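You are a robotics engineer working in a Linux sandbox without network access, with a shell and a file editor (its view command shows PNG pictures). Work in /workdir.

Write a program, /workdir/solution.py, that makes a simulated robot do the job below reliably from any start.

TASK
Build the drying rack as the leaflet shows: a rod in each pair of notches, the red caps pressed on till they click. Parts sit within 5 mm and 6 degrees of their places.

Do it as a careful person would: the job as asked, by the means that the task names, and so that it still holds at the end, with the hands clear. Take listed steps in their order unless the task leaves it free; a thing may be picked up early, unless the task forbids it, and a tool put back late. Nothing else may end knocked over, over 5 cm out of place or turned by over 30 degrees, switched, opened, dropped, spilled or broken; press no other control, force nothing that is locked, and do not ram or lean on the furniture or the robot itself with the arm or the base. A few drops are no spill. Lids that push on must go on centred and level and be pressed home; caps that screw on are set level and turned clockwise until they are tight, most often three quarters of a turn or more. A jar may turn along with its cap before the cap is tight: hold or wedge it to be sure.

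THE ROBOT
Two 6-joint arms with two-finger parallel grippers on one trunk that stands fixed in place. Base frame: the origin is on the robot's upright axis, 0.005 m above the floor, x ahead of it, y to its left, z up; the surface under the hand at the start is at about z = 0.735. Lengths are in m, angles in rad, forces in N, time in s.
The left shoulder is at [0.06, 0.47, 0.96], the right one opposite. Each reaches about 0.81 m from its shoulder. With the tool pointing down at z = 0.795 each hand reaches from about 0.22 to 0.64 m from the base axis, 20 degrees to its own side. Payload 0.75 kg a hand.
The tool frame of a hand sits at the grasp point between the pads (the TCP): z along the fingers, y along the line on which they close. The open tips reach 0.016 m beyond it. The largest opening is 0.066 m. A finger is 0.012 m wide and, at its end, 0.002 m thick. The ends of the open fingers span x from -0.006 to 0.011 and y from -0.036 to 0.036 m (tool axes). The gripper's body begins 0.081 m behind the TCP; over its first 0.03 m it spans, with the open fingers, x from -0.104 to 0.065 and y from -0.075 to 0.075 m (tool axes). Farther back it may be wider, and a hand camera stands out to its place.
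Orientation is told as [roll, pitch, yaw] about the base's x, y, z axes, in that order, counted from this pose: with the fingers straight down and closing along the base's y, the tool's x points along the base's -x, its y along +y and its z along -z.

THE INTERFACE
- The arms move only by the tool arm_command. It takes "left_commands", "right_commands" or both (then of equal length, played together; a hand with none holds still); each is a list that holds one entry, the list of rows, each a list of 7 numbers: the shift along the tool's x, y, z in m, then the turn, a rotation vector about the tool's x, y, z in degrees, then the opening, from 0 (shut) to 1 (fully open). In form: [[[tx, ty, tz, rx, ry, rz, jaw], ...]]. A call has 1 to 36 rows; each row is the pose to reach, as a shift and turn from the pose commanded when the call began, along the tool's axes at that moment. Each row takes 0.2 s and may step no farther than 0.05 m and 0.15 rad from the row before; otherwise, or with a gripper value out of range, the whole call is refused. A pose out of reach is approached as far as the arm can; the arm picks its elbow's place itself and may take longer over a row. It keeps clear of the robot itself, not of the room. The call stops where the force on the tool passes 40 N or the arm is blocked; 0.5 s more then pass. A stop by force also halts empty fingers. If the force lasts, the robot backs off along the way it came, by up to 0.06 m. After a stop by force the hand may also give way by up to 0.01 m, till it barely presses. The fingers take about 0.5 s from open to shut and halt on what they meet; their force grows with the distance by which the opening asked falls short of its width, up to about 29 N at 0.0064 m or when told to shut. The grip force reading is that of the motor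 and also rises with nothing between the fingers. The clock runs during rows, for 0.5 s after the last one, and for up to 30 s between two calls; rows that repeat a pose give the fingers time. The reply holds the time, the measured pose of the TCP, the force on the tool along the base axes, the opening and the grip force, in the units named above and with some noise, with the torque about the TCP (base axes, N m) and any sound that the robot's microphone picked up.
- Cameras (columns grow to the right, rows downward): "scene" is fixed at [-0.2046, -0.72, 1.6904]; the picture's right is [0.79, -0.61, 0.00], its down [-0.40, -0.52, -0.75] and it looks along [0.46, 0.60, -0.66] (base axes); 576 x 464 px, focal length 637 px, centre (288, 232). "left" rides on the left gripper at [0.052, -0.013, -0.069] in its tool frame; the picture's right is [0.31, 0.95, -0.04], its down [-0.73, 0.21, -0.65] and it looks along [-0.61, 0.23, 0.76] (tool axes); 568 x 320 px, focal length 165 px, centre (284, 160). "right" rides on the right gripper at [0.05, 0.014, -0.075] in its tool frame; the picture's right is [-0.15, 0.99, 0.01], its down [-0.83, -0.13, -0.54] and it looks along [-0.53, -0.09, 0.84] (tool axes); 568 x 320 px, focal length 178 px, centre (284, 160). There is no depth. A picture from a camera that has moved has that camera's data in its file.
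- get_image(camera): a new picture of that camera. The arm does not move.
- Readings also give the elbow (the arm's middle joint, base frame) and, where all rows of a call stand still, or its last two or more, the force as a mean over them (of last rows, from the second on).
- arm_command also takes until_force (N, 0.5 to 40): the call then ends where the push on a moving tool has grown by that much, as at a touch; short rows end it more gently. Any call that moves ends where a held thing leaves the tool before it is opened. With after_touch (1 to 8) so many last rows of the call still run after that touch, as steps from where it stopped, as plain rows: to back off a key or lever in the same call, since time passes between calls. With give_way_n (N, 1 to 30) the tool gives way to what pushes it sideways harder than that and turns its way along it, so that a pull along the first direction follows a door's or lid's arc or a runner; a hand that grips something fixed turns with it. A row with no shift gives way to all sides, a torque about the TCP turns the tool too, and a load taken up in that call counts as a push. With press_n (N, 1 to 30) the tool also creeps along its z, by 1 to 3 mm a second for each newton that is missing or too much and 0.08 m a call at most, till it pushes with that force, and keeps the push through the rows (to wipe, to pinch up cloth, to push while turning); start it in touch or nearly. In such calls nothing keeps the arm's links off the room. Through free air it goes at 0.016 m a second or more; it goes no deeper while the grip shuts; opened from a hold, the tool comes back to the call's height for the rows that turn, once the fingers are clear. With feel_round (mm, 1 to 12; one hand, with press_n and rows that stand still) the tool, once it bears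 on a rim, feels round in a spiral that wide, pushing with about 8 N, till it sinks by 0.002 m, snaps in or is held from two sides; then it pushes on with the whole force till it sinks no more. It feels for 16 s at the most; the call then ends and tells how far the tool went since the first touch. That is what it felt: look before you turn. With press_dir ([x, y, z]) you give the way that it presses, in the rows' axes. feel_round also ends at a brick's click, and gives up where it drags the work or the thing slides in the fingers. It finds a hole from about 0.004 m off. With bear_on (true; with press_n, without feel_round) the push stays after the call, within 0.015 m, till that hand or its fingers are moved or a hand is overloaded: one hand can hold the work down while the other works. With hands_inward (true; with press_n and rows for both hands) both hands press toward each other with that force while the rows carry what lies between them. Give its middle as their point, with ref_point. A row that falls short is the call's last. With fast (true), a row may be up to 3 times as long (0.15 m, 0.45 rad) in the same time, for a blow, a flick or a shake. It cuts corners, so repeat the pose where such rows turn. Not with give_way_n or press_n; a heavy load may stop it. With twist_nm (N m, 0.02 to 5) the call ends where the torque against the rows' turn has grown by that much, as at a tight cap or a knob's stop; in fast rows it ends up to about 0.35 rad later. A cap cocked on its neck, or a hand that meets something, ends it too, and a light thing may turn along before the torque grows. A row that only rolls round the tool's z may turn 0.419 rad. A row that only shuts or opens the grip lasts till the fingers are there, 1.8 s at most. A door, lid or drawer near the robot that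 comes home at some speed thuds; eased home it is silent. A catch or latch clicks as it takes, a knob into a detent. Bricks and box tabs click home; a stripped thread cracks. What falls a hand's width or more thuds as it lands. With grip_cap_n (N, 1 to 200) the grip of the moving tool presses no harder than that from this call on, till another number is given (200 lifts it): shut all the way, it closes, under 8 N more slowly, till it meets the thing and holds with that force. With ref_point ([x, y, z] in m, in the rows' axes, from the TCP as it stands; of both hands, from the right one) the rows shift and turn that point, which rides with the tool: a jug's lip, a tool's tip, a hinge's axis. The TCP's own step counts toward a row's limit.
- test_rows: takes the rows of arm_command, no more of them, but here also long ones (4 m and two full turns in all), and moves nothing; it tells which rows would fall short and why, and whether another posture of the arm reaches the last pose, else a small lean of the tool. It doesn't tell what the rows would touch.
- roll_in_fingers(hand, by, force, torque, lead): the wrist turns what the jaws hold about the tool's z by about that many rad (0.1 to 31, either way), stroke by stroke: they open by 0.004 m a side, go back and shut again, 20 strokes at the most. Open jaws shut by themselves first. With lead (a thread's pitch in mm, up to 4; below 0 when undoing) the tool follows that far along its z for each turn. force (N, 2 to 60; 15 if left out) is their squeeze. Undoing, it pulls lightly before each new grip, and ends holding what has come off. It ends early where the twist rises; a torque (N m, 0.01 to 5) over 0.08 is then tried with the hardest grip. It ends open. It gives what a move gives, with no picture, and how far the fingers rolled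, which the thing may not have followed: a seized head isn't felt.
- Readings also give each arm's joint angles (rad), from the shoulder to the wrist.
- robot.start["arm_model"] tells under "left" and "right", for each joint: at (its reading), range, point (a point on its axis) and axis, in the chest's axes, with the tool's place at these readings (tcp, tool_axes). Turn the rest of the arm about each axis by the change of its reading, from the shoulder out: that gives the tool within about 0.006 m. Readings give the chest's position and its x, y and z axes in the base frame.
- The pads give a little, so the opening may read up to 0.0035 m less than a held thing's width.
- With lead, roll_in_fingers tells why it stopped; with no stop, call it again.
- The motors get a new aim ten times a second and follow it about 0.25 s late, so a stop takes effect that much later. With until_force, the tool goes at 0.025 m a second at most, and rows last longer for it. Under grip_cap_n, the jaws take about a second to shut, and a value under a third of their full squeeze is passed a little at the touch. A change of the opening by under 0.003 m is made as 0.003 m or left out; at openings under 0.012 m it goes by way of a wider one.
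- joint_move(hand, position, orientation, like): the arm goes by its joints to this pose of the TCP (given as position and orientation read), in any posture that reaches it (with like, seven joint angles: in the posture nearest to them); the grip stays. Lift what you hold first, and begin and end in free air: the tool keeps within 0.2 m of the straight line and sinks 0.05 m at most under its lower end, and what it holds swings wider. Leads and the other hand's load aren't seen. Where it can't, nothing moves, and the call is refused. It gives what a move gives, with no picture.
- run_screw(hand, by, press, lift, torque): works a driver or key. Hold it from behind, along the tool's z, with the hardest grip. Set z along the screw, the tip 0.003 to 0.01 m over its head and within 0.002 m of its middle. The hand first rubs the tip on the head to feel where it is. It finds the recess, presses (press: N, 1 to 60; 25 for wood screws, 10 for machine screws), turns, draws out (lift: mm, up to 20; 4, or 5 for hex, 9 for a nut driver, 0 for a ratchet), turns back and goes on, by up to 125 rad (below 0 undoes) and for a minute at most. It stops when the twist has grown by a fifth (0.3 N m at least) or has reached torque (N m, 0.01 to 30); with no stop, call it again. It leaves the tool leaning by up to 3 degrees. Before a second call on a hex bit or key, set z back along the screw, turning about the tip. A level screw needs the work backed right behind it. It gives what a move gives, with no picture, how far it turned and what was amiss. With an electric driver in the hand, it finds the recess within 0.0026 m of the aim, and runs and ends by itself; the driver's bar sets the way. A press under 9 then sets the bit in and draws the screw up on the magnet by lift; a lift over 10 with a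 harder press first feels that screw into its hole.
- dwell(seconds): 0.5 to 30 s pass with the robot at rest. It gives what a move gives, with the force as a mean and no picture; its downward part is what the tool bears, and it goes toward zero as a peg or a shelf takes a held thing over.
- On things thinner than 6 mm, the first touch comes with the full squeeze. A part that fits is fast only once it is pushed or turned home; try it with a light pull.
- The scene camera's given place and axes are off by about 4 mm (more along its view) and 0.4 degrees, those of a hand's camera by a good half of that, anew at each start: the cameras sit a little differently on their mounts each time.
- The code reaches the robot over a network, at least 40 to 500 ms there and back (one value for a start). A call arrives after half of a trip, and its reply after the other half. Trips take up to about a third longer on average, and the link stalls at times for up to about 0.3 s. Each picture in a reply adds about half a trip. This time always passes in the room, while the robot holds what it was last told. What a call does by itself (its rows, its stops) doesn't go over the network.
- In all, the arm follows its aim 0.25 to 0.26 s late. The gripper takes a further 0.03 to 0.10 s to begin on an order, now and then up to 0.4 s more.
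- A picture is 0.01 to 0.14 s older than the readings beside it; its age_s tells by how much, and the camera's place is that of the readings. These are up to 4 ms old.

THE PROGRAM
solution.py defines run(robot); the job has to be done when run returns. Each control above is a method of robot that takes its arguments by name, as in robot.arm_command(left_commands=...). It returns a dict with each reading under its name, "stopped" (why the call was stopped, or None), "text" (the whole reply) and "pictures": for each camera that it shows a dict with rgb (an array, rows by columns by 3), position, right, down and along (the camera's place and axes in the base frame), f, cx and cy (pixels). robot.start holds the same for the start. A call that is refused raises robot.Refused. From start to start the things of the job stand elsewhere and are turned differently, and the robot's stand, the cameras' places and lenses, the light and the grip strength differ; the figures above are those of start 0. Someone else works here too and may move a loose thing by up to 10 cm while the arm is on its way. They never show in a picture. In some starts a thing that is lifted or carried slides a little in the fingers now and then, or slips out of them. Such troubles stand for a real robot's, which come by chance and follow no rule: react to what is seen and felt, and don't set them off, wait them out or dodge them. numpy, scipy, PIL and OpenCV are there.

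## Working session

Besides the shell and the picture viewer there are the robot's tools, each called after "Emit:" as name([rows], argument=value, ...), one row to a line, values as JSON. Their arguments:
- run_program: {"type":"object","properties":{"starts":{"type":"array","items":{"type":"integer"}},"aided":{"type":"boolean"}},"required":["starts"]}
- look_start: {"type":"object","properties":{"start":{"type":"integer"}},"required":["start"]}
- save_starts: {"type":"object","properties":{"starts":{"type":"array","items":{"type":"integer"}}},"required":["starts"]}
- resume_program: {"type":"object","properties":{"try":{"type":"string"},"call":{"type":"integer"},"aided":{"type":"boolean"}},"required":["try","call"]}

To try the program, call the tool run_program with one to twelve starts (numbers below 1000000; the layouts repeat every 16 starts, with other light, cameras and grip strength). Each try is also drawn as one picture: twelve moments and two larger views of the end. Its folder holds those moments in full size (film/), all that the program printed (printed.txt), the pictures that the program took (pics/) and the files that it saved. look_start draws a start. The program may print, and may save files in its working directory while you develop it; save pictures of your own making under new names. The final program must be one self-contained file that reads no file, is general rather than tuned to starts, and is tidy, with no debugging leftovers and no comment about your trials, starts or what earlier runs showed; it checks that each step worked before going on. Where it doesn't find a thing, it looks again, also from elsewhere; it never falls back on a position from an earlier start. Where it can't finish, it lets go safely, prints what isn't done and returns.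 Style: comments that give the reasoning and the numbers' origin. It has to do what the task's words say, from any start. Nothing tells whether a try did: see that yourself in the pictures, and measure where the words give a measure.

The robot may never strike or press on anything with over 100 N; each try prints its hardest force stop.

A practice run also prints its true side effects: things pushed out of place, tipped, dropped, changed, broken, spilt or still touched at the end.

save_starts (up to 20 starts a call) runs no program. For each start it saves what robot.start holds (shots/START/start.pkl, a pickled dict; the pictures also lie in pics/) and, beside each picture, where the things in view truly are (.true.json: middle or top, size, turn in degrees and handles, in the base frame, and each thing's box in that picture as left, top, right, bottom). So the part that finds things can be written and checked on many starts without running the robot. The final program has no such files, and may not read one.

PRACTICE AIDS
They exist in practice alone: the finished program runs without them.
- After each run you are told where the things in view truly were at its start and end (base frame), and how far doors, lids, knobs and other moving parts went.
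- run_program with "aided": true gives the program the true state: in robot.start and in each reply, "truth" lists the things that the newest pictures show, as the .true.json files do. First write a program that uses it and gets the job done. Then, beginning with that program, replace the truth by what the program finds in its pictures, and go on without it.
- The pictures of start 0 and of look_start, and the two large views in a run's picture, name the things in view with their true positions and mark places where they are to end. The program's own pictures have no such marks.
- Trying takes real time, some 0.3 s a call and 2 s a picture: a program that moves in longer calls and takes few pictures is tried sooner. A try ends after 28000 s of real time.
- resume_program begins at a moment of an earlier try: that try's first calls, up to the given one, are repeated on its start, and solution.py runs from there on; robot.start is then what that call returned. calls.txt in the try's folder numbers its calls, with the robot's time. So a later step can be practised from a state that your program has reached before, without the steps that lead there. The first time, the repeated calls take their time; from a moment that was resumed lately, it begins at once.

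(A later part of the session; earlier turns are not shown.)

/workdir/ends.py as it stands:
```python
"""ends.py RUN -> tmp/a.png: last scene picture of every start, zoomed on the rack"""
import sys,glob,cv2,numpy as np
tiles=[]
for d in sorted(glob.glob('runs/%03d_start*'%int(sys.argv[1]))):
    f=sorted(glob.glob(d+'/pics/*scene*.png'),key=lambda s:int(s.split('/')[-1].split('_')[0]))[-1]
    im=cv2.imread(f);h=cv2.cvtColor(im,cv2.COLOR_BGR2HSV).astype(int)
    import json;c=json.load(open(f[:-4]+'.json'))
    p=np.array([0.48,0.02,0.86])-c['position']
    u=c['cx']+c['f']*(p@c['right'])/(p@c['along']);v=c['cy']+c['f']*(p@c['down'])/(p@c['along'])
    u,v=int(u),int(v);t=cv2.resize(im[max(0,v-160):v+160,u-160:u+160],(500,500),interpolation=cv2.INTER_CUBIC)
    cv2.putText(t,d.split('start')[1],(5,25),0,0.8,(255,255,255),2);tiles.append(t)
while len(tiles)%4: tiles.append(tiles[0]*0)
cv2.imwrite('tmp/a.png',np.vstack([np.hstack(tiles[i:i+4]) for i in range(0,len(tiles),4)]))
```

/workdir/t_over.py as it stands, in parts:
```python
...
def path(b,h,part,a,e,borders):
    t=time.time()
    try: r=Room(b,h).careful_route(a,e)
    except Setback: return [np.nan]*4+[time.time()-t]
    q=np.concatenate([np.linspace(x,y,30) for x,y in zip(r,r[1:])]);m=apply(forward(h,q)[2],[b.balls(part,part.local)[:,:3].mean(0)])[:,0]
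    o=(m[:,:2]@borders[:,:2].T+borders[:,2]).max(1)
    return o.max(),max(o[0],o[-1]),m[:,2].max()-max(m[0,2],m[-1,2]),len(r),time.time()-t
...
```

View /workdir/tmp/a.png

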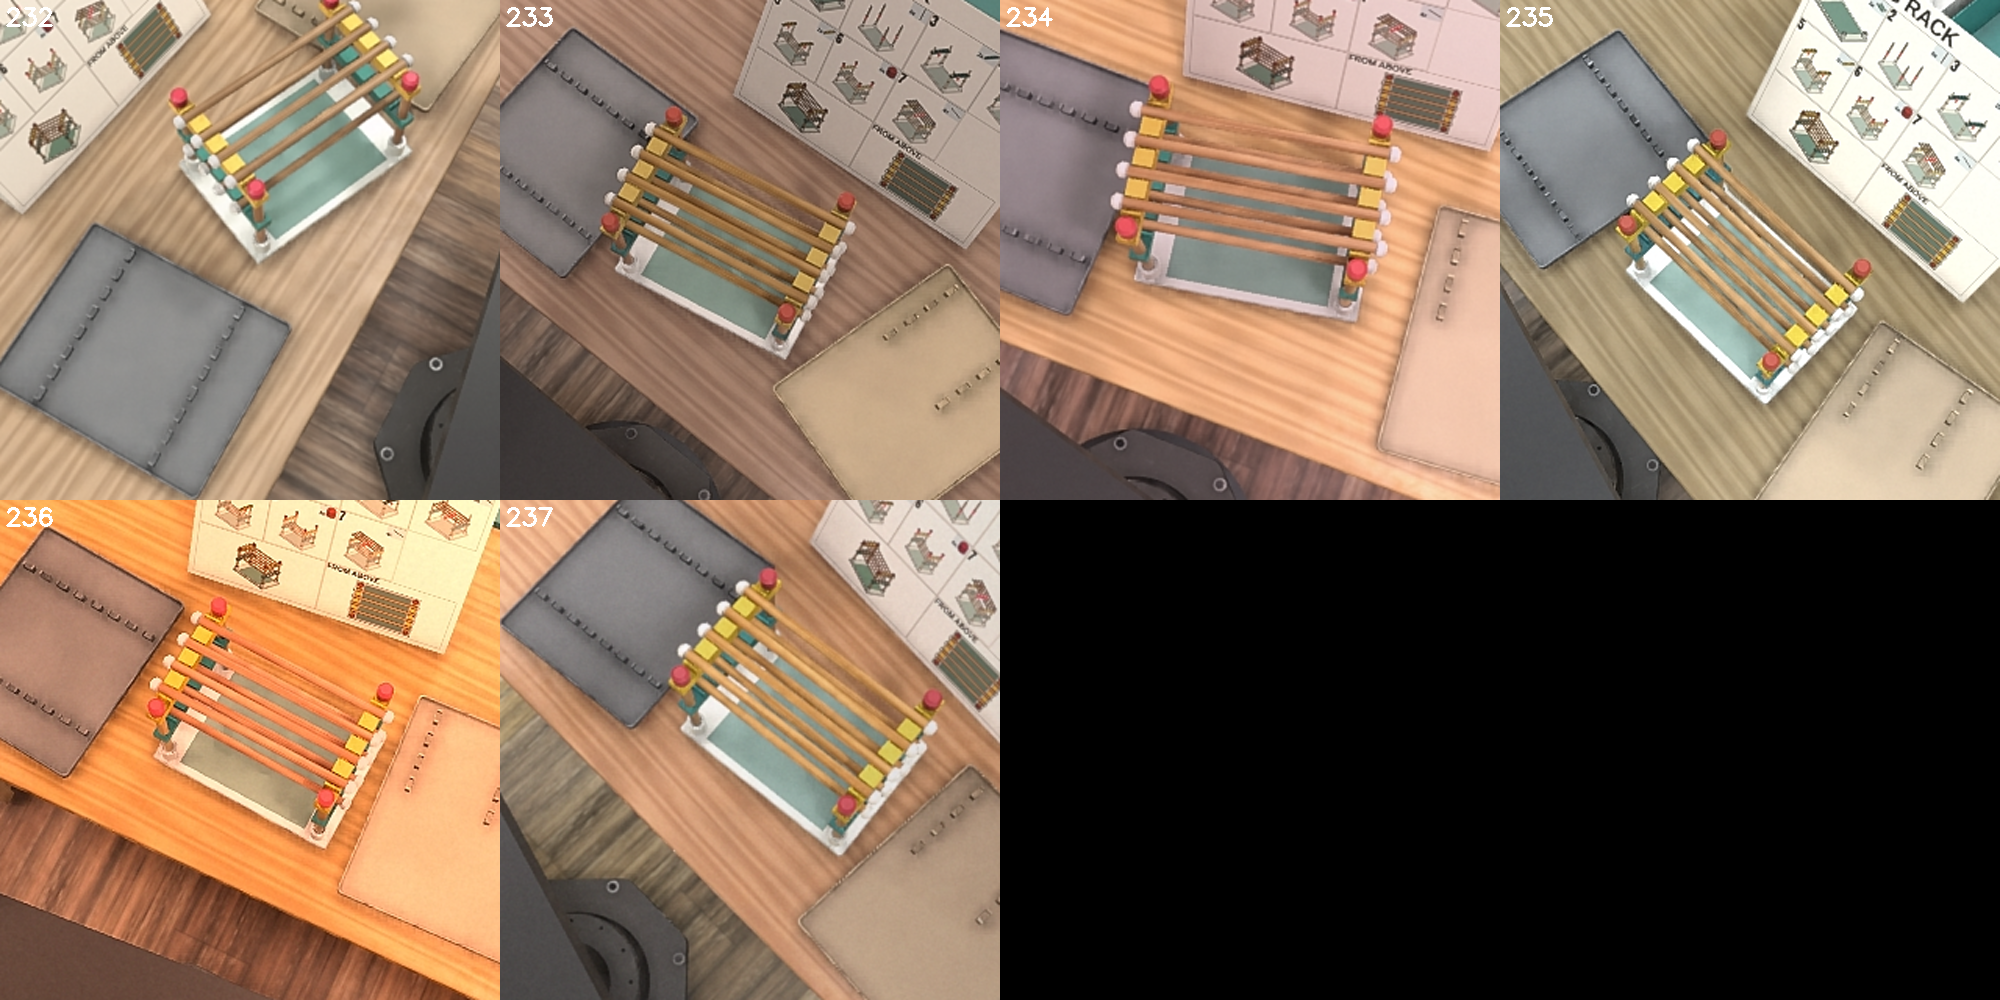

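Emit:
run_program(starts=[238,239,240,241,242,243])

```text
start 238: the program ran to its end; ended at 1921 s after 1221 calls; force stops 0; side effects: none; picture: runs/047_start238/film.png
truly, at the start (base frame, m): drying rack base middle [0.549, -0.03, 0.765], turned -94.0 degrees; wooden rack post middle [0.621, -0.35, 0.762], turned 174.0 degrees; wooden rack post middle [0.582, -0.345, 0.762], turned 174.0 degrees; wooden rack post middle [0.542, -0.341, 0.762], turned 174.0 degrees; wooden rack post middle [0.503, -0.336, 0.762], turned 174.0 degrees; teal notched rail middle [0.459, -0.328, 0.758], turned 174.0 degrees; teal notched rail middle [0.368, -0.328, 0.758], turned 172.0 degrees; wooden drying rod middle [0.613, 0.403, 0.761], turned 80.0 degrees; wooden drying rod middle [0.607, 0.37, 0.761], turned -100.0 degrees; wooden drying rod middle [0.601, 0.337, 0.761], turned -100.0 degrees; wooden drying rod middle [0.596, 0.304, 0.761], turned -100.0 degrees; yellow notched rail middle [0.331, -0.314, 0.758], turned 174.0 degrees; yellow notched rail middle [0.416, -0.323, 0.758], turned 174.0 degrees; wooden drying rod middle [0.59, 0.271, 0.761], turned -100.0 degrees; wooden drying rod middle [0.584, 0.238, 0.761], turned -100.0 degrees; wooden drying rod middle [0.579, 0.205, 0.761], turned -100.0 degrees
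truly, at the end (base frame, m): drying rack base middle [0.549, -0.03, 0.765], turned -94.0 degrees; wooden rack post middle [0.455, -0.155, 0.862], turned 97.0 degrees; wooden rack post middle [0.472, 0.106, 0.862], turned 21.0 degrees; wooden rack post middle [0.626, -0.166, 0.862], turned -22.0 degrees; teal notched rail middle [0.54, -0.161, 0.865], turned -94.0 degrees; teal notched rail middle [0.558, 0.1, 0.865], turned 86.0 degrees; wooden drying rod middle [0.568, -0.032, 0.874], turned -4.0 degrees; wooden drying rod middle [0.606, -0.034, 0.874], turned 176.0 degrees; wooden drying rod middle [0.53, -0.029, 0.874], turned 176.0 degrees; wooden drying rod middle [0.493, -0.026, 0.874], turned 176.0 degrees; yellow notched rail middle [0.558, 0.1, 0.948], turned 86.0 degrees; yellow notched rail middle [0.54, -0.16, 0.948], turned 86.0 degrees; wooden drying rod middle [0.605, -0.033, 0.958], turned 176.0 degrees; wooden drying rod middle [0.568, -0.031, 0.958], turned 176.0 degrees; wooden drying rod middle [0.53, -0.03, 0.958], turned -4.0 degrees; wooden drying rod middle [0.493, -0.026, 0.958], turned -4.0 degrees
The rack is built, and all caps have clicked.

start 239: the program ran to its end; ended at 1972 s after 1272 calls; force stops 0; side effects: none; picture: runs/047_start239/film.png
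truly, at the start (base frame, m): drying rack base middle [0.504, -0.119, 0.755], turned -110.0 degrees; wooden rack post middle [0.619, -0.394, 0.752], turned -166.0 degrees; wooden rack post middle [0.583, -0.403, 0.752], turned 14.0 degrees; wooden rack post middle [0.548, -0.411, 0.752], turned 14.0 degrees; wooden rack post middle [0.513, -0.42, 0.752], turned 14.0 degrees; teal notched rail middle [0.475, -0.426, 0.749], turned -166.0 degrees; teal notched rail middle [0.355, -0.474, 0.749], turned 14.0 degrees; wooden drying rod middle [0.548, 0.319, 0.751], turned -82.0 degrees; wooden drying rod middle [0.553, 0.289, 0.751], turned -82.0 degrees; wooden drying rod middle [0.557, 0.259, 0.751], turned -82.0 degrees; wooden drying rod middle [0.561, 0.229, 0.751], turned -82.0 degrees; yellow notched rail middle [0.399, -0.445, 0.749], turned 14.0 degrees; yellow notched rail middle [0.437, -0.435, 0.749], turned -166.0 degrees; wooden drying rod middle [0.565, 0.199, 0.751], turned -82.0 degrees; wooden drying rod middle [0.57, 0.169, 0.751], turned -82.0 degrees; wooden drying rod middle [0.574, 0.139, 0.751], turned -82.0 degrees
truly, at the end (base frame, m): drying rack base middle [0.504, -0.119, 0.755], turned -110.0 degrees; wooden rack post middle [0.39, -0.204, 0.842], turned 111.0 degrees; wooden rack post middle [0.472, 0.019, 0.842], turned 10.0 degrees; wooden rack post middle [0.536, -0.257, 0.842], turned 95.0 degrees; wooden rack post middle [0.618, -0.035, 0.842], turned 70.0 degrees; teal notched rail middle [0.463, -0.23, 0.845], turned 70.0 degrees; teal notched rail middle [0.545, -0.008, 0.845], turned 70.0 degrees; wooden drying rod middle [0.553, -0.136, 0.854], turned 160.0 degrees; wooden drying rod middle [0.52, -0.125, 0.854], turned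 160.0 degrees; wooden drying rod middle [0.488, -0.114, 0.854], turned 160.0 degrees; wooden drying rod middle [0.456, -0.102, 0.854], turned 160.0 degrees; yellow notched rail middle [0.545, -0.008, 0.921], turned 70.0 degrees; yellow notched rail middle [0.463, -0.23, 0.921], turned 70.0 degrees; wooden drying rod middle [0.552, -0.137, 0.93], turned 160.0 degrees; wooden drying rod middle [0.521, -0.124, 0.93], turned 160.0 degrees; wooden drying rod middle [0.489, -0.111, 0.93], turned -20.0 degrees
Setback: the post isn't where it was seen
Setback: a post had to be searched for
Setback: a post had to be searched for
The rack is built, and all caps have clicked.

start 240: the program ran to its end; ended at 2252 s after 1327 calls; force stops 0; side effects: none; picture: runs/047_start240/film.png
truly, at the start (base frame, m): drying rack base middle [0.42, 0.141, 0.756], turned -74.0 degrees; wooden rack post middle [0.628, -0.138, 0.754], turned -168.0 degrees; wooden rack post middle [0.593, -0.145, 0.754], turned -168.0 degrees; wooden rack post middle [0.558, -0.152, 0.754], turned -168.0 degrees; wooden rack post middle [0.523, -0.159, 0.754], turned -168.0 degrees; teal notched rail middle [0.483, -0.165, 0.75], turned -168.0 degrees; teal notched rail middle [0.406, -0.186, 0.75], turned -169.0 degrees; wooden drying rod middle [0.306, 0.532, 0.753], turned 105.0 degrees; wooden drying rod middle [0.314, 0.503, 0.753], turned -75.0 degrees; wooden drying rod middle [0.321, 0.474, 0.753], turned -75.0 degrees; wooden drying rod middle [0.329, 0.445, 0.753], turned -75.0 degrees; yellow notched rail middle [0.37, -0.188, 0.75], turned -168.0 degrees; yellow notched rail middle [0.445, -0.172, 0.75], turned -168.0 degrees; wooden drying rod middle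 [0.337, 0.416, 0.753], turned -75.0 degrees; wooden drying rod middle [0.345, 0.387, 0.753], turned -75.0 degrees; wooden drying rod middle [0.352, 0.358, 0.753], turned -75.0 degrees
truly, at the end (base frame, m): drying rack base middle [0.42, 0.141, 0.756], turned -74.0 degrees; wooden rack post middle [0.313, 0.232, 0.843], turned 1.0 degrees; wooden rack post middle [0.379, 0.006, 0.843], turned 87.0 degrees; wooden rack post middle [0.461, 0.275, 0.843], turned -151.0 degrees; wooden rack post middle [0.526, 0.049, 0.843], turned 70.0 degrees; teal notched rail middle [0.388, 0.254, 0.846], turned 106.0 degrees; teal notched rail middle [0.453, 0.028, 0.846], turned 106.0 degrees; wooden drying rod middle [0.47, 0.153, 0.854], turned 16.0 degrees; wooden drying rod middle [0.436, 0.145, 0.854], turned -164.0 degrees; wooden drying rod middle [0.404, 0.135, 0.854], turned -164.0 degrees; wooden drying rod middle [0.372, 0.127, 0.854], turned -164.0 degrees; yellow notched rail middle [0.453, 0.028, 0.921], turned 106.0 degrees; yellow notched rail middle [0.388, 0.254, 0.921], turned 106.0 degrees; wooden drying rod middle [0.469, 0.157, 0.929], turned -164.0 degrees; wooden drying rod middle [0.436, 0.147, 0.929], turned -164.0 degrees; wooden drying rod middle [0.404, 0.136, 0.929], turned 16.0 degrees
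The rack is built, and all caps have clicked.

start 241: the program ran to its end; ended at 1767 s after 1207 calls; force stops 0; side effects: none; picture: runs/047_start241/film.png
truly, at the start (base frame, m): drying rack base middle [0.519, 0.031, 0.761], turned -104.0 degrees; wooden rack post middle [0.581, -0.275, 0.759], turned -176.0 degrees; wooden rack post middle [0.544, -0.278, 0.759], turned -176.0 degrees; wooden rack post middle [0.507, -0.281, 0.759], turned -176.0 degrees; wooden rack post middle [0.468, -0.268, 0.759], turned 4.0 degrees; teal notched rail middle [0.389, -0.277, 0.755], turned -174.0 degrees; teal notched rail middle [0.348, -0.29, 0.755], turned -178.0 degrees; wooden drying rod middle [0.418, 0.445, 0.758], turned 95.0 degrees; wooden drying rod middle [0.421, 0.414, 0.758], turned -85.0 degrees; wooden drying rod middle [0.423, 0.383, 0.758], turned -85.0 degrees; wooden drying rod middle [0.426, 0.351, 0.758], turned -85.0 degrees; yellow notched rail middle [0.428, -0.284, 0.755], turned 4.0 degrees; yellow notched rail middle [0.301, -0.306, 0.755], turned 3.0 degrees; wooden drying rod middle [0.428, 0.32, 0.758], turned -85.0 degrees; wooden drying rod middle [0.431, 0.289, 0.758], turned -85.0 degrees; wooden drying rod middle [0.433, 0.257, 0.758], turned -85.0 degrees
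truly, at the end (base frame, m): drying rack base middle [0.519, 0.031, 0.761], turned -104.0 degrees; wooden rack post middle [0.412, -0.069, 0.852], turned -29.0 degrees; wooden rack post middle [0.471, 0.169, 0.852], turned 61.0 degrees; wooden rack post middle [0.567, -0.108, 0.852], turned 66.0 degrees; wooden rack post middle [0.627, 0.13, 0.852], turned 83.0 degrees; teal notched rail middle [0.49, -0.089, 0.855], turned 76.0 degrees; teal notched rail middle [0.549, 0.149, 0.855], turned -104.0 degrees; wooden drying rod middle [0.571, 0.017, 0.864], turned 166.0 degrees; wooden drying rod middle [0.537, 0.026, 0.864], turned -14.0 degrees; wooden drying rod middle [0.502, 0.033, 0.864], turned 166.0 degrees; wooden drying rod middle [0.467, 0.041, 0.864], turned -14.0 degrees; yellow notched rail middle [0.49, -0.088, 0.933], turned -104.0 degrees; yellow notched rail middle [0.549, 0.149, 0.933], turned -104.0 degrees; wooden drying rod middle [0.571, 0.017, 0.942], turned -14.0 degrees; wooden drying rod middle [0.537, 0.026, 0.942], turned 166.0 degrees; wooden drying rod middle [0.502, 0.035, 0.942], turned -14.0 degrees
The rack is built, and all caps have clicked.

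start 242: the program ran to its end; ended at 1664 s after 1258 calls; force stops 0; side effects: none; picture: runs/047_start242/film.png
truly, at the start (base frame, m): drying rack base middle [0.399, 0.166, 0.763], turned -66.0 degrees; wooden rack post middle [0.596, -0.067, 0.761], turned -164.0 degrees; wooden rack post middle [0.562, -0.077, 0.761], turned -164.0 degrees; wooden rack post middle [0.527, -0.086, 0.761], turned -164.0 degrees; wooden rack post middle [0.493, -0.096, 0.761], turned -164.0 degrees; teal notched rail middle [0.416, -0.114, 0.757], turned 16.0 degrees; teal notched rail middle [0.342, -0.135, 0.757], turned 16.0 degrees; wooden drying rod middle [0.28, 0.594, 0.76], turned -79.0 degrees; wooden drying rod middle [0.285, 0.565, 0.76], turned -79.0 degrees; wooden drying rod middle [0.291, 0.535, 0.76], turned -79.0 degrees; wooden drying rod middle [0.297, 0.505, 0.76], turned -79.0 degrees; yellow notched rail middle [0.379, -0.125, 0.757], turned 16.0 degrees; yellow notched rail middle [0.453, -0.104, 0.757], turned 16.0 degrees; wooden drying rod middle [0.303, 0.476, 0.76], turned -79.0 degrees; wooden drying rod middle [0.309, 0.446, 0.76], turned -79.0 degrees; wooden drying rod middle [0.315, 0.417, 0.76], turned -79.0 degrees
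truly, at the end (base frame, m): drying rack base middle [0.399, 0.166, 0.763], turned -66.0 degrees; wooden rack post middle [0.281, 0.243, 0.85], turned 77.0 degrees; wooden rack post middle [0.376, 0.027, 0.85], turned 86.0 degrees; wooden rack post middle [0.422, 0.305, 0.85], turned 39.0 degrees; wooden rack post middle [0.517, 0.089, 0.85], turned 65.0 degrees; teal notched rail middle [0.352, 0.273, 0.853], turned -66.0 degrees; teal notched rail middle [0.447, 0.058, 0.853], turned -66.0 degrees; wooden drying rod middle [0.353, 0.145, 0.937], turned -156.0 degrees; wooden drying rod middle [0.353, 0.145, 0.862], turned -156.0 degrees; wooden drying rod middle [0.446, 0.186, 0.862], turned -156.0 degrees; wooden drying rod middle [0.415, 0.173, 0.862], turned -156.0 degrees; yellow notched rail middle [0.447, 0.058, 0.928], turned -66.0 degrees; yellow notched rail middle [0.352, 0.274, 0.928], turned -66.0 degrees; wooden drying rod middle [0.383, 0.159, 0.862], turned -156.0 degrees; wooden drying rod middle [0.445, 0.188, 0.937], turned -156.0 degrees; wooden drying rod middle [0.415, 0.172, 0.937], turned -156.0 degrees
The rack is built, and all caps have clicked.

start 243: the program ran to its end; ended at 1719 s after 1164 calls; force stops 0; side effects: none; picture: runs/047_start243/film.png
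truly, at the start (base frame, m): drying rack base middle [0.481, -0.098, 0.772], turned -97.0 degrees; wooden rack post middle [0.631, -0.426, 0.769], turned 174.0 degrees; wooden rack post middle [0.591, -0.422, 0.769], turned 174.0 degrees; wooden rack post middle [0.551, -0.417, 0.769], turned 174.0 degrees; wooden rack post middle [0.511, -0.413, 0.769], turned 174.0 degrees; teal notched rail middle [0.467, -0.405, 0.765], turned 174.0 degrees; teal notched rail middle [0.423, -0.4, 0.765], turned -6.0 degrees; wooden drying rod middle [0.537, 0.343, 0.768], turned 86.0 degrees; wooden drying rod middle [0.534, 0.309, 0.768], turned -94.0 degrees; wooden drying rod middle [0.532, 0.275, 0.768], turned -94.0 degrees; wooden drying rod middle [0.529, 0.241, 0.768], turned -94.0 degrees; yellow notched rail middle [0.337, -0.403, 0.765], turned 177.0 degrees; yellow notched rail middle [0.38, -0.404, 0.765], turned -4.0 degrees; wooden drying rod middle [0.527, 0.208, 0.768], turned -94.0 degrees; wooden drying rod middle [0.525, 0.174, 0.768], turned -94.0 degrees; wooden drying rod middle [0.522, 0.14, 0.768], turned -94.0 degrees
truly, at the end (base frame, m): drying rack base middle [0.481, -0.098, 0.772], turned -97.0 degrees; wooden rack post middle [0.379, -0.218, 0.87], turned 109.0 degrees; wooden rack post middle [0.552, -0.24, 0.87], turned -35.0 degrees; teal notched rail middle [0.466, -0.229, 0.873], turned -97.0 degrees; teal notched rail middle [0.498, 0.033, 0.873], turned -97.0 degrees; wooden drying rod middle [0.538, -0.105, 0.882], turned -7.0 degrees; wooden drying rod middle [0.5, -0.103, 0.882], turned 173.0 degrees; wooden drying rod middle [0.462, -0.097, 0.882], turned 173.0 degrees; wooden drying rod middle [0.425, -0.091, 0.882], turned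 173.0 degrees; yellow notched rail middle [0.498, 0.034, 0.958], turned -97.0 degrees; yellow notched rail middle [0.465, -0.229, 0.958], turned -97.0 degrees; wooden drying rod middle [0.538, -0.104, 0.967], turned 173.0 degrees; wooden drying rod middle [0.501, -0.1, 0.967], turned 173.0 degrees; wooden drying rod middle [0.463, -0.096, 0.967], turned -7.0 degrees; wooden drying rod middle [0.425, -0.092, 0.967], turned -7.0 degrees; red post cap middle [0.379, -0.218, 0.972], turned -118.0 degrees
The rack is built, and all caps have clicked.
```

```bash
cd /workdir && OMP_NUM_THREADS=1 python ends.py 47 && cmp solution.py tmp/final_046.py && for d in runs/046* runs/047*; do echo "== $d"; cat $d/printed.txt | cut -c1-160; grep -i -c "thud" $d/calls.txt; done; head -c 1500 runs/047_start239/calls.txt; ls runs/047_start239 runs/047_start239/film
```

```text
== runs/046_start232
Setback: the base was moved meanwhile
The rack is built, and all caps have clicked.
0
== runs/046_start233
The rack is built, and all caps have clicked.
0
== runs/046_start234
Setback: no way to bring the post to its place
Setback: something is in the way of the right hand
The rack is built, and all caps have clicked.
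0
== runs/046_start235
The rack is built, and all caps have clicked.
0
== runs/046_start236
Setback: no way to bring the rod to its place
Setback: no way to bring the rod to its place
The rack is built, and all caps have clicked.
0
== runs/046_start237
Setback: no way to bring the post to its place
The rack is built, and all caps have clicked.
0
== runs/047_start238
The rack is built, and all caps have clicked.
0
== runs/047_start239
Setback: the post isn't where it was seen
Setback: a post had to be searched for
Setback: a post had to be searched for
The rack is built, and all caps have clicked.
0
== runs/047_start240
The rack is built, and all caps have clicked.
0
== runs/047_start241
The rack is built, and all caps have clicked.
0
== runs/047_start242
The rack is built, and all caps have clicked.
0
== runs/047_start243
The rack is built, and all caps have clicked.
0
1 0.1 s get_image
2 0.4 s get_image
3 0.7 s get_image
4 1.8 s joint_move
5 3.1 s arm_command
6 4.1 s joint_move
7 7.8 s arm_command
8 8.0 s get_image
9 13.9 s arm_command
10 15.4 s arm_command
11 15.6 s get_image
12 21.4 s arm_command
13 25.9 s arm_command
14 26.1 s get_image
15 30.6 s arm_command
16 30.8 s get_image
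17 36.1 s arm_command
18 37.8 s arm_command
19 38.0 s get_image
20 41.5 s arm_command
21 41.7 s get_image
22 46.9 s arm_command
23 47.1 s get_image
24 51.0 s arm_command
25 54.9 s arm_command
26 55.0 s get_image
27 60.1 s arm_command
28 60.4 s get_image
29 66.0 s arm_command
30 67.9 s arm_command
31 68.1 s get_image
32 70.9 s arm_command
33 71.0 s get_image
34 75.6 s arm_command
35 75.8 s get_image
36 82.7 s arm_command
37 82.9 s get_image
38 85.6 s arm_command
39 85.8 s get_image
40 99.0 s arm_command
41 99.2 s get_image
42 109.8 s arm_command
43 110.0 s get_image
44 116.5 s arm_command
45 116.6 s get_image
46 121.5 s arm_command
47 125.8 s arm_command
48 126.0 s get_image
49 130.8 s arm_command
50 133.9 s arm_command
51 134.1 s get_image
52 139.2 s arm_command
53 142.4 s arm_command
54 142.6 s get_image
55 147.2 s arm_command
56 147.4 s get_image
57 151.9 s arm_command
58 152.1 s get_image
59 155.5 s arm_command
60 155.7 s get_image
61 160.8 s arm_command
62 163.5 s arm_command
63 163.7 s get_image
64 169.8 s arm_command
65 170.0 s get_image
66 171.2 s arm_command
67 172.5 s arm_command
68 172.7 s get_image
69 173.7 s arm_command
70 175.0 s arm_command
71 175.9runs/047_start239:
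calls.txt
film
film.png
pics
printed.txt
solution.py

runs/047_start239/film:
00_0s.png
01_244s.png
02_576s.png
03_851s.png
04_1102s.png
05_1226s.png
06_1397s.png
07_1703s.png
08_1825s.png
09_1950s.png
10_1959s.png
11_1972s.png
```

View /workdir/tmp/a.png

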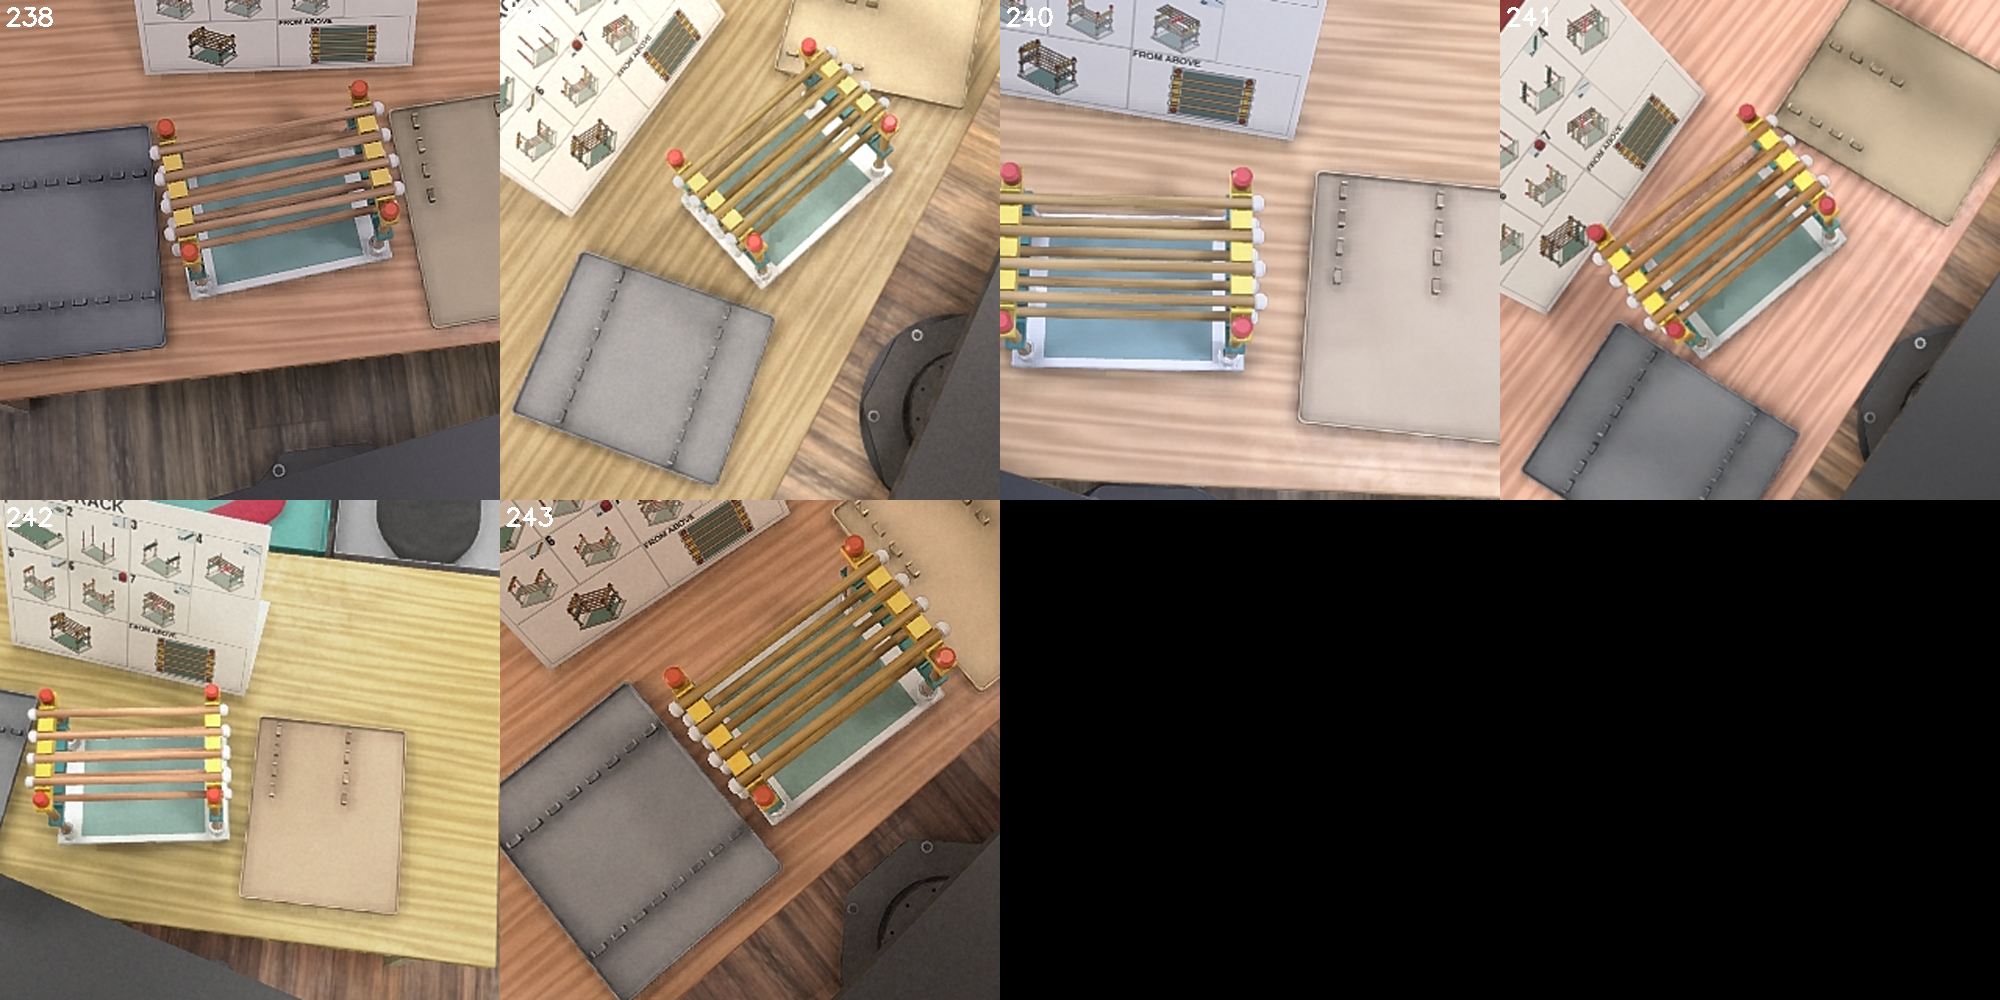

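```bash
cd /workdir && cat > tmp/measure.py <<'EOF'
import numpy as np
# base x y yaw ; rods x y z yaw  (true end places as reported by the runs)
D={
232:((.488,-.159,-121),[(.532,-.187,149),(.502,-.169,149),(.473,-.15,149),(.443,-.133,149),(.533,-.185,-31),(.503,-.168,-31),(.473,-.151,-31)]),
233:((.49,.055,-79),[(.541,.065,11),(.507,.058,-169),(.474,.05,-169),(.44,.045,-169),(.541,.065,-169),(.507,.059,-169),(.474,.052,11)]),
234:((.526,.051,-66),[(.575,.073,-156),(.542,.06,-156),(.51,.045,-156),(.478,.029,24),(.574,.073,-156),(.543,.058,-156),(.51,.043,-156),(.479,.027,-156)]),
235:((.46,0,-75),[(.511,.011,15),(.477,.003,15),(.445,-.006,-165),(.412,-.014,-165),(.51,.014,-165),(.476,.005,-165),(.444,-.005,-165),(.411,-.012,15)]),
236:((.524,.003,-98),[(.472,.01,-8),(.578,-.004,172),(.507,.004,172),(.578,-.004,-8),(.542,.001,-9),(.471,.009,172),(.542,.001,-8),(.507,.007,-8)]),
237:((.566,.029,-71),[(.616,.046,19),(.583,.034,-161),(.549,.024,-161),(.516,.013,19),(.616,.046,-161),(.583,.035,-161),(.549,.023,19)]),
238:((.549,-.03,-94),[(.568,-.032,-4),(.606,-.034,176),(.53,-.029,176),(.493,-.026,176),(.605,-.033,176),(.568,-.031,176),(.53,-.03,-4),(.493,-.026,-4)]),
239:((.504,-.119,-110),[(.553,-.136,160),(.52,-.125,160),(.488,-.114,160),(.456,-.102,160),(.552,-.137,160),(.521,-.124,160),(.489,-.111,-20)]),
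240:((.42,.141,-74),[(.47,.153,16),(.436,.145,-164),(.404,.135,-164),(.372,.127,-164),(.469,.157,-164),(.436,.147,-164),(.404,.136,16)]),
241:((.519,.031,-104),[(.571,.017,166),(.537,.026,-14),(.502,.033,166),(.467,.041,-14),(.571,.017,-14),(.537,.026,166),(.502,.035,-14)]),
242:((.399,.166,-66),[(.353,.145,-156),(.353,.145,-156),(.446,.186,-156),(.415,.173,-156),(.383,.159,-156),(.445,.188,-156),(.415,.172,-156)]),
243:((.481,-.098,-97),[(.538,-.105,-7),(.5,-.103,173),(.462,-.097,173),(.425,-.091,173),(.538,-.104,173),(.501,-.1,173),(.463,-.096,-7),(.425,-.092,-7)]),
}
for s,((x,y,yaw),R) in D.items():
    a=np.radians(yaw+90); u=np.array([np.cos(a),np.sin(a)]); v=np.array([-u[1],u[0]])
    P=np.array([r[:2] for r in R])-[x,y]; al=P@u; ac=P@v
    k=np.round(al/0.035-0.5)+0.5; pitch=(al@k)/(k@k)
    e=np.hypot(al-k*pitch,ac)*1000
    t=max(abs((r[2]-yaw-90+90)%180-90) for r in R)
    print(s,len(R),'rods listed, worst %.1f mm, %d deg'%(e.max(),t))
EOF
python tmp/measure.py; grep -n -i -E "trial|start [0-9]|earlier run|practice|debug|TODO|aided" solution.py; grep -n "^import\|^from" solution.py; grep -c "print(" solution.py; sed -n 1,40p solution.py; ls runs/047_start239/pics | wc -l; grep -v -E "arm_command$|get_image$|joint_move$" runs/047_start239/calls.txt | head -30
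```

```text
232 7 rods listed, worst 1.4 mm, 0 deg
233 7 rods listed, worst 1.9 mm, 0 deg
234 8 rods listed, worst 2.8 mm, 0 deg
235 8 rods listed, worst 2.8 mm, 0 deg
236 8 rods listed, worst 1.7 mm, 1 deg
237 7 rods listed, worst 1.2 mm, 0 deg
238 8 rods listed, worst 1.3 mm, 0 deg
239 7 rods listed, worst 2.4 mm, 0 deg
240 7 rods listed, worst 2.3 mm, 0 deg
241 7 rods listed, worst 3.0 mm, 0 deg
242 7 rods listed, worst 1.4 mm, 0 deg
243 8 rods listed, worst 2.7 mm, 0 deg
921:def trial(belief, view, thing, T):
957:        return list(filter(None, (trial(belief, view, thing, place @ sized(T, belief.scale)) for T in poses)))
988:            fit = trial(belief, view, missing[0], first.pose) if missing and merit(first) > 0.6 else None
8:import contextlib
9:import itertools
10:from collections import namedtuple
12:import cv2
13:import numpy as np
14:from scipy.spatial import ConvexHull, cKDTree
15:from scipy.spatial.transform import Rotation
4
"""Builds the drying rack: posts, teal rails, lower rods, yellow rails, red caps, upper rods.

The arms' readings are off by far more than the fits allow, so all aiming is done by sight. Edge models of the
parts are laid onto the pictures of all three cameras, and one filter keeps the parts' poses together with the
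errors of arms and cameras. A part is lined up over its seat until the pictures agree, lowered by feel, and looked
at again after the hand has let go. Whatever goes wrong is a Setback: the robot takes stock and tries anew.
"""
import contextlib
import itertools
from collections import namedtuple

import cv2
import numpy as np
from scipy.spatial import ConvexHull, cKDTree
from scipy.spatial.transform import Rotation

MM, DEG = 1e-3, np.pi / 180
EX, EY, EZ = np.eye(3)
HANDS = ("left", "right")
OTHER = {"left": "right", "right": "left"}


# ---------------------------------------------------------------- geometry

def norm(v):
    return np.sqrt(np.sum(np.square(v), axis=-1))


def unit(v):
    return np.asarray(v) / np.maximum(norm(v), 1e-12)[..., None]


def wrap(angle, period=2 * np.pi):
    return (angle + period / 2) % period - period / 2


def rot(vector):
    return cv2.Rodrigues(np.array(vector, float))[0]


802
```

View /workdir/runs/047_start239/film.png

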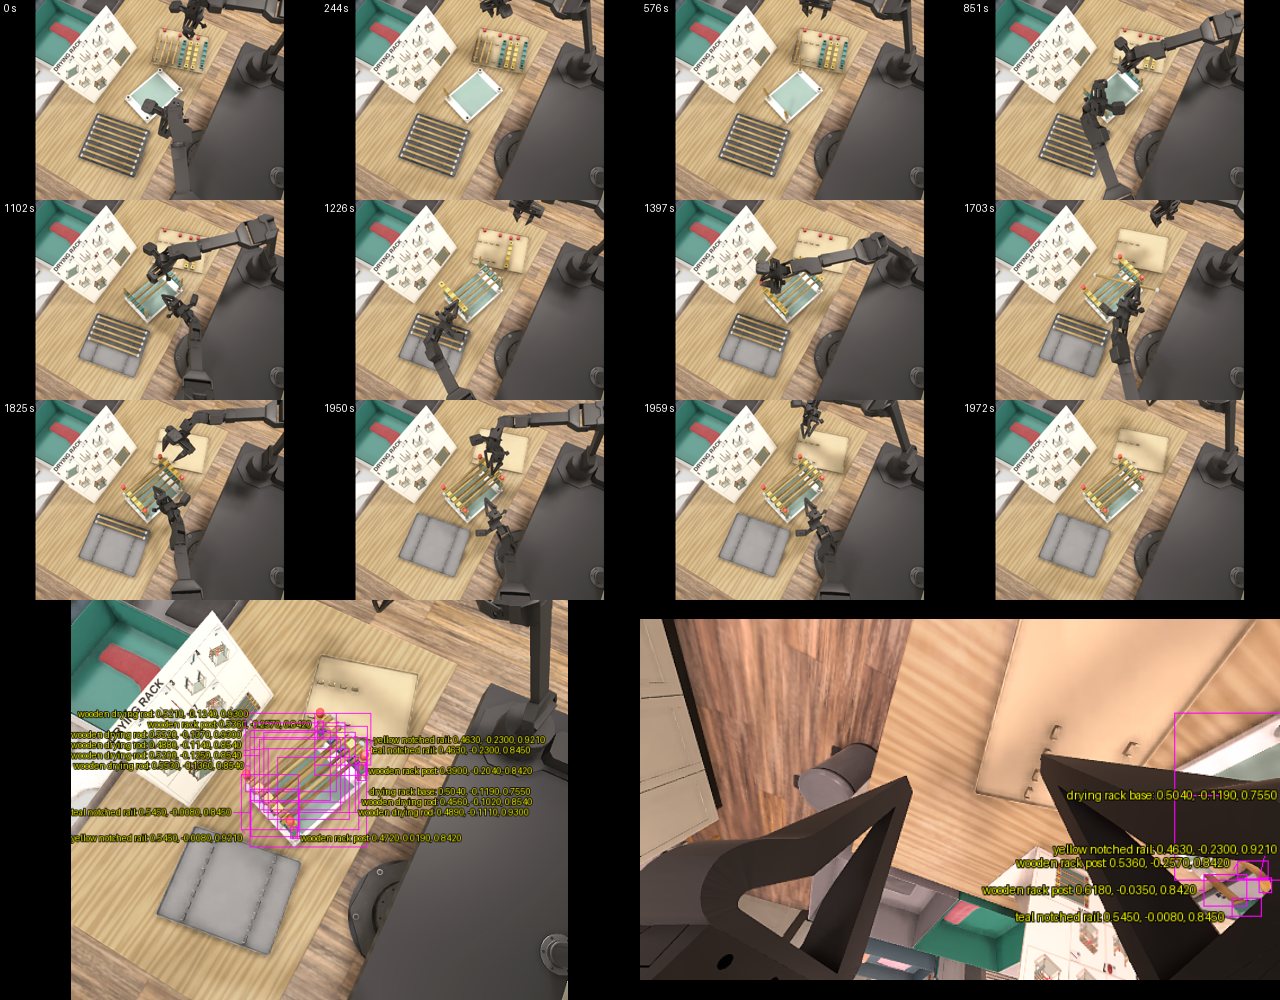

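```bash
cd /workdir && cat > tmp/strip.py <<'EOF'
import glob,cv2,numpy as np,os
fs=sorted(glob.glob('runs/047_start239/pics/*scene*.png')+glob.glob('runs/047_start239/pics/*scene*.jpg'))
print(len(fs),[os.path.basename(f) for f in fs[:3]])
T=[]
for f in fs[:40]:
    im=cv2.imread(f)[40:290,190:420].copy()
    cv2.putText(im,os.path.basename(f)[:4],(3,14),0,0.5,(0,0,255),2);T.append(im)
while len(T)%8:T.append(T[0]*0)
cv2.imwrite('tmp/a.png',np.vstack([np.hstack(T[i:i+8]) for i in range(0,len(T),8)]))
EOF
OMP_NUM_THREADS=1 python tmp/strip.py
```

```text
67 ['000_scene.png', '003_scene.png', '009_scene.png']
```

View /workdir/tmp/a.png

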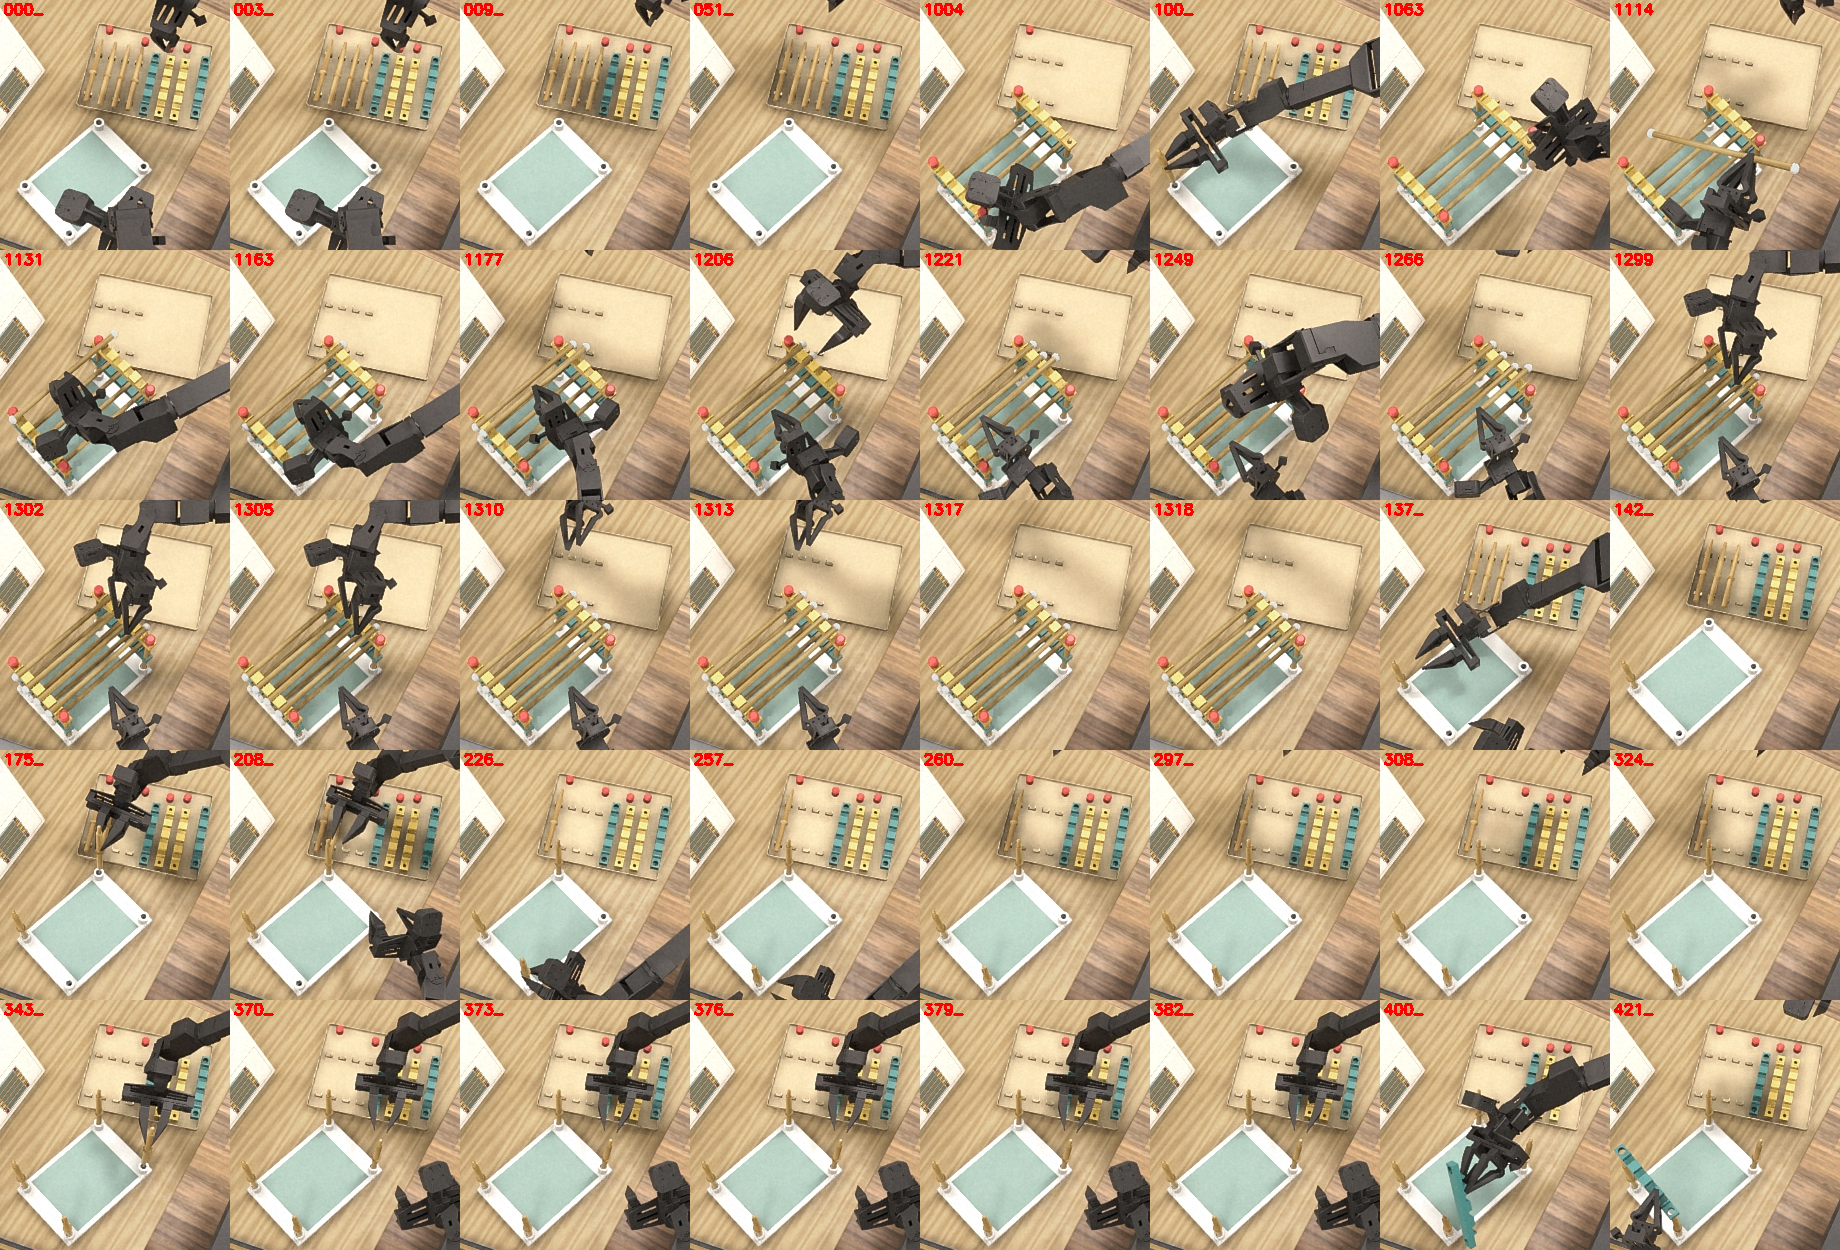

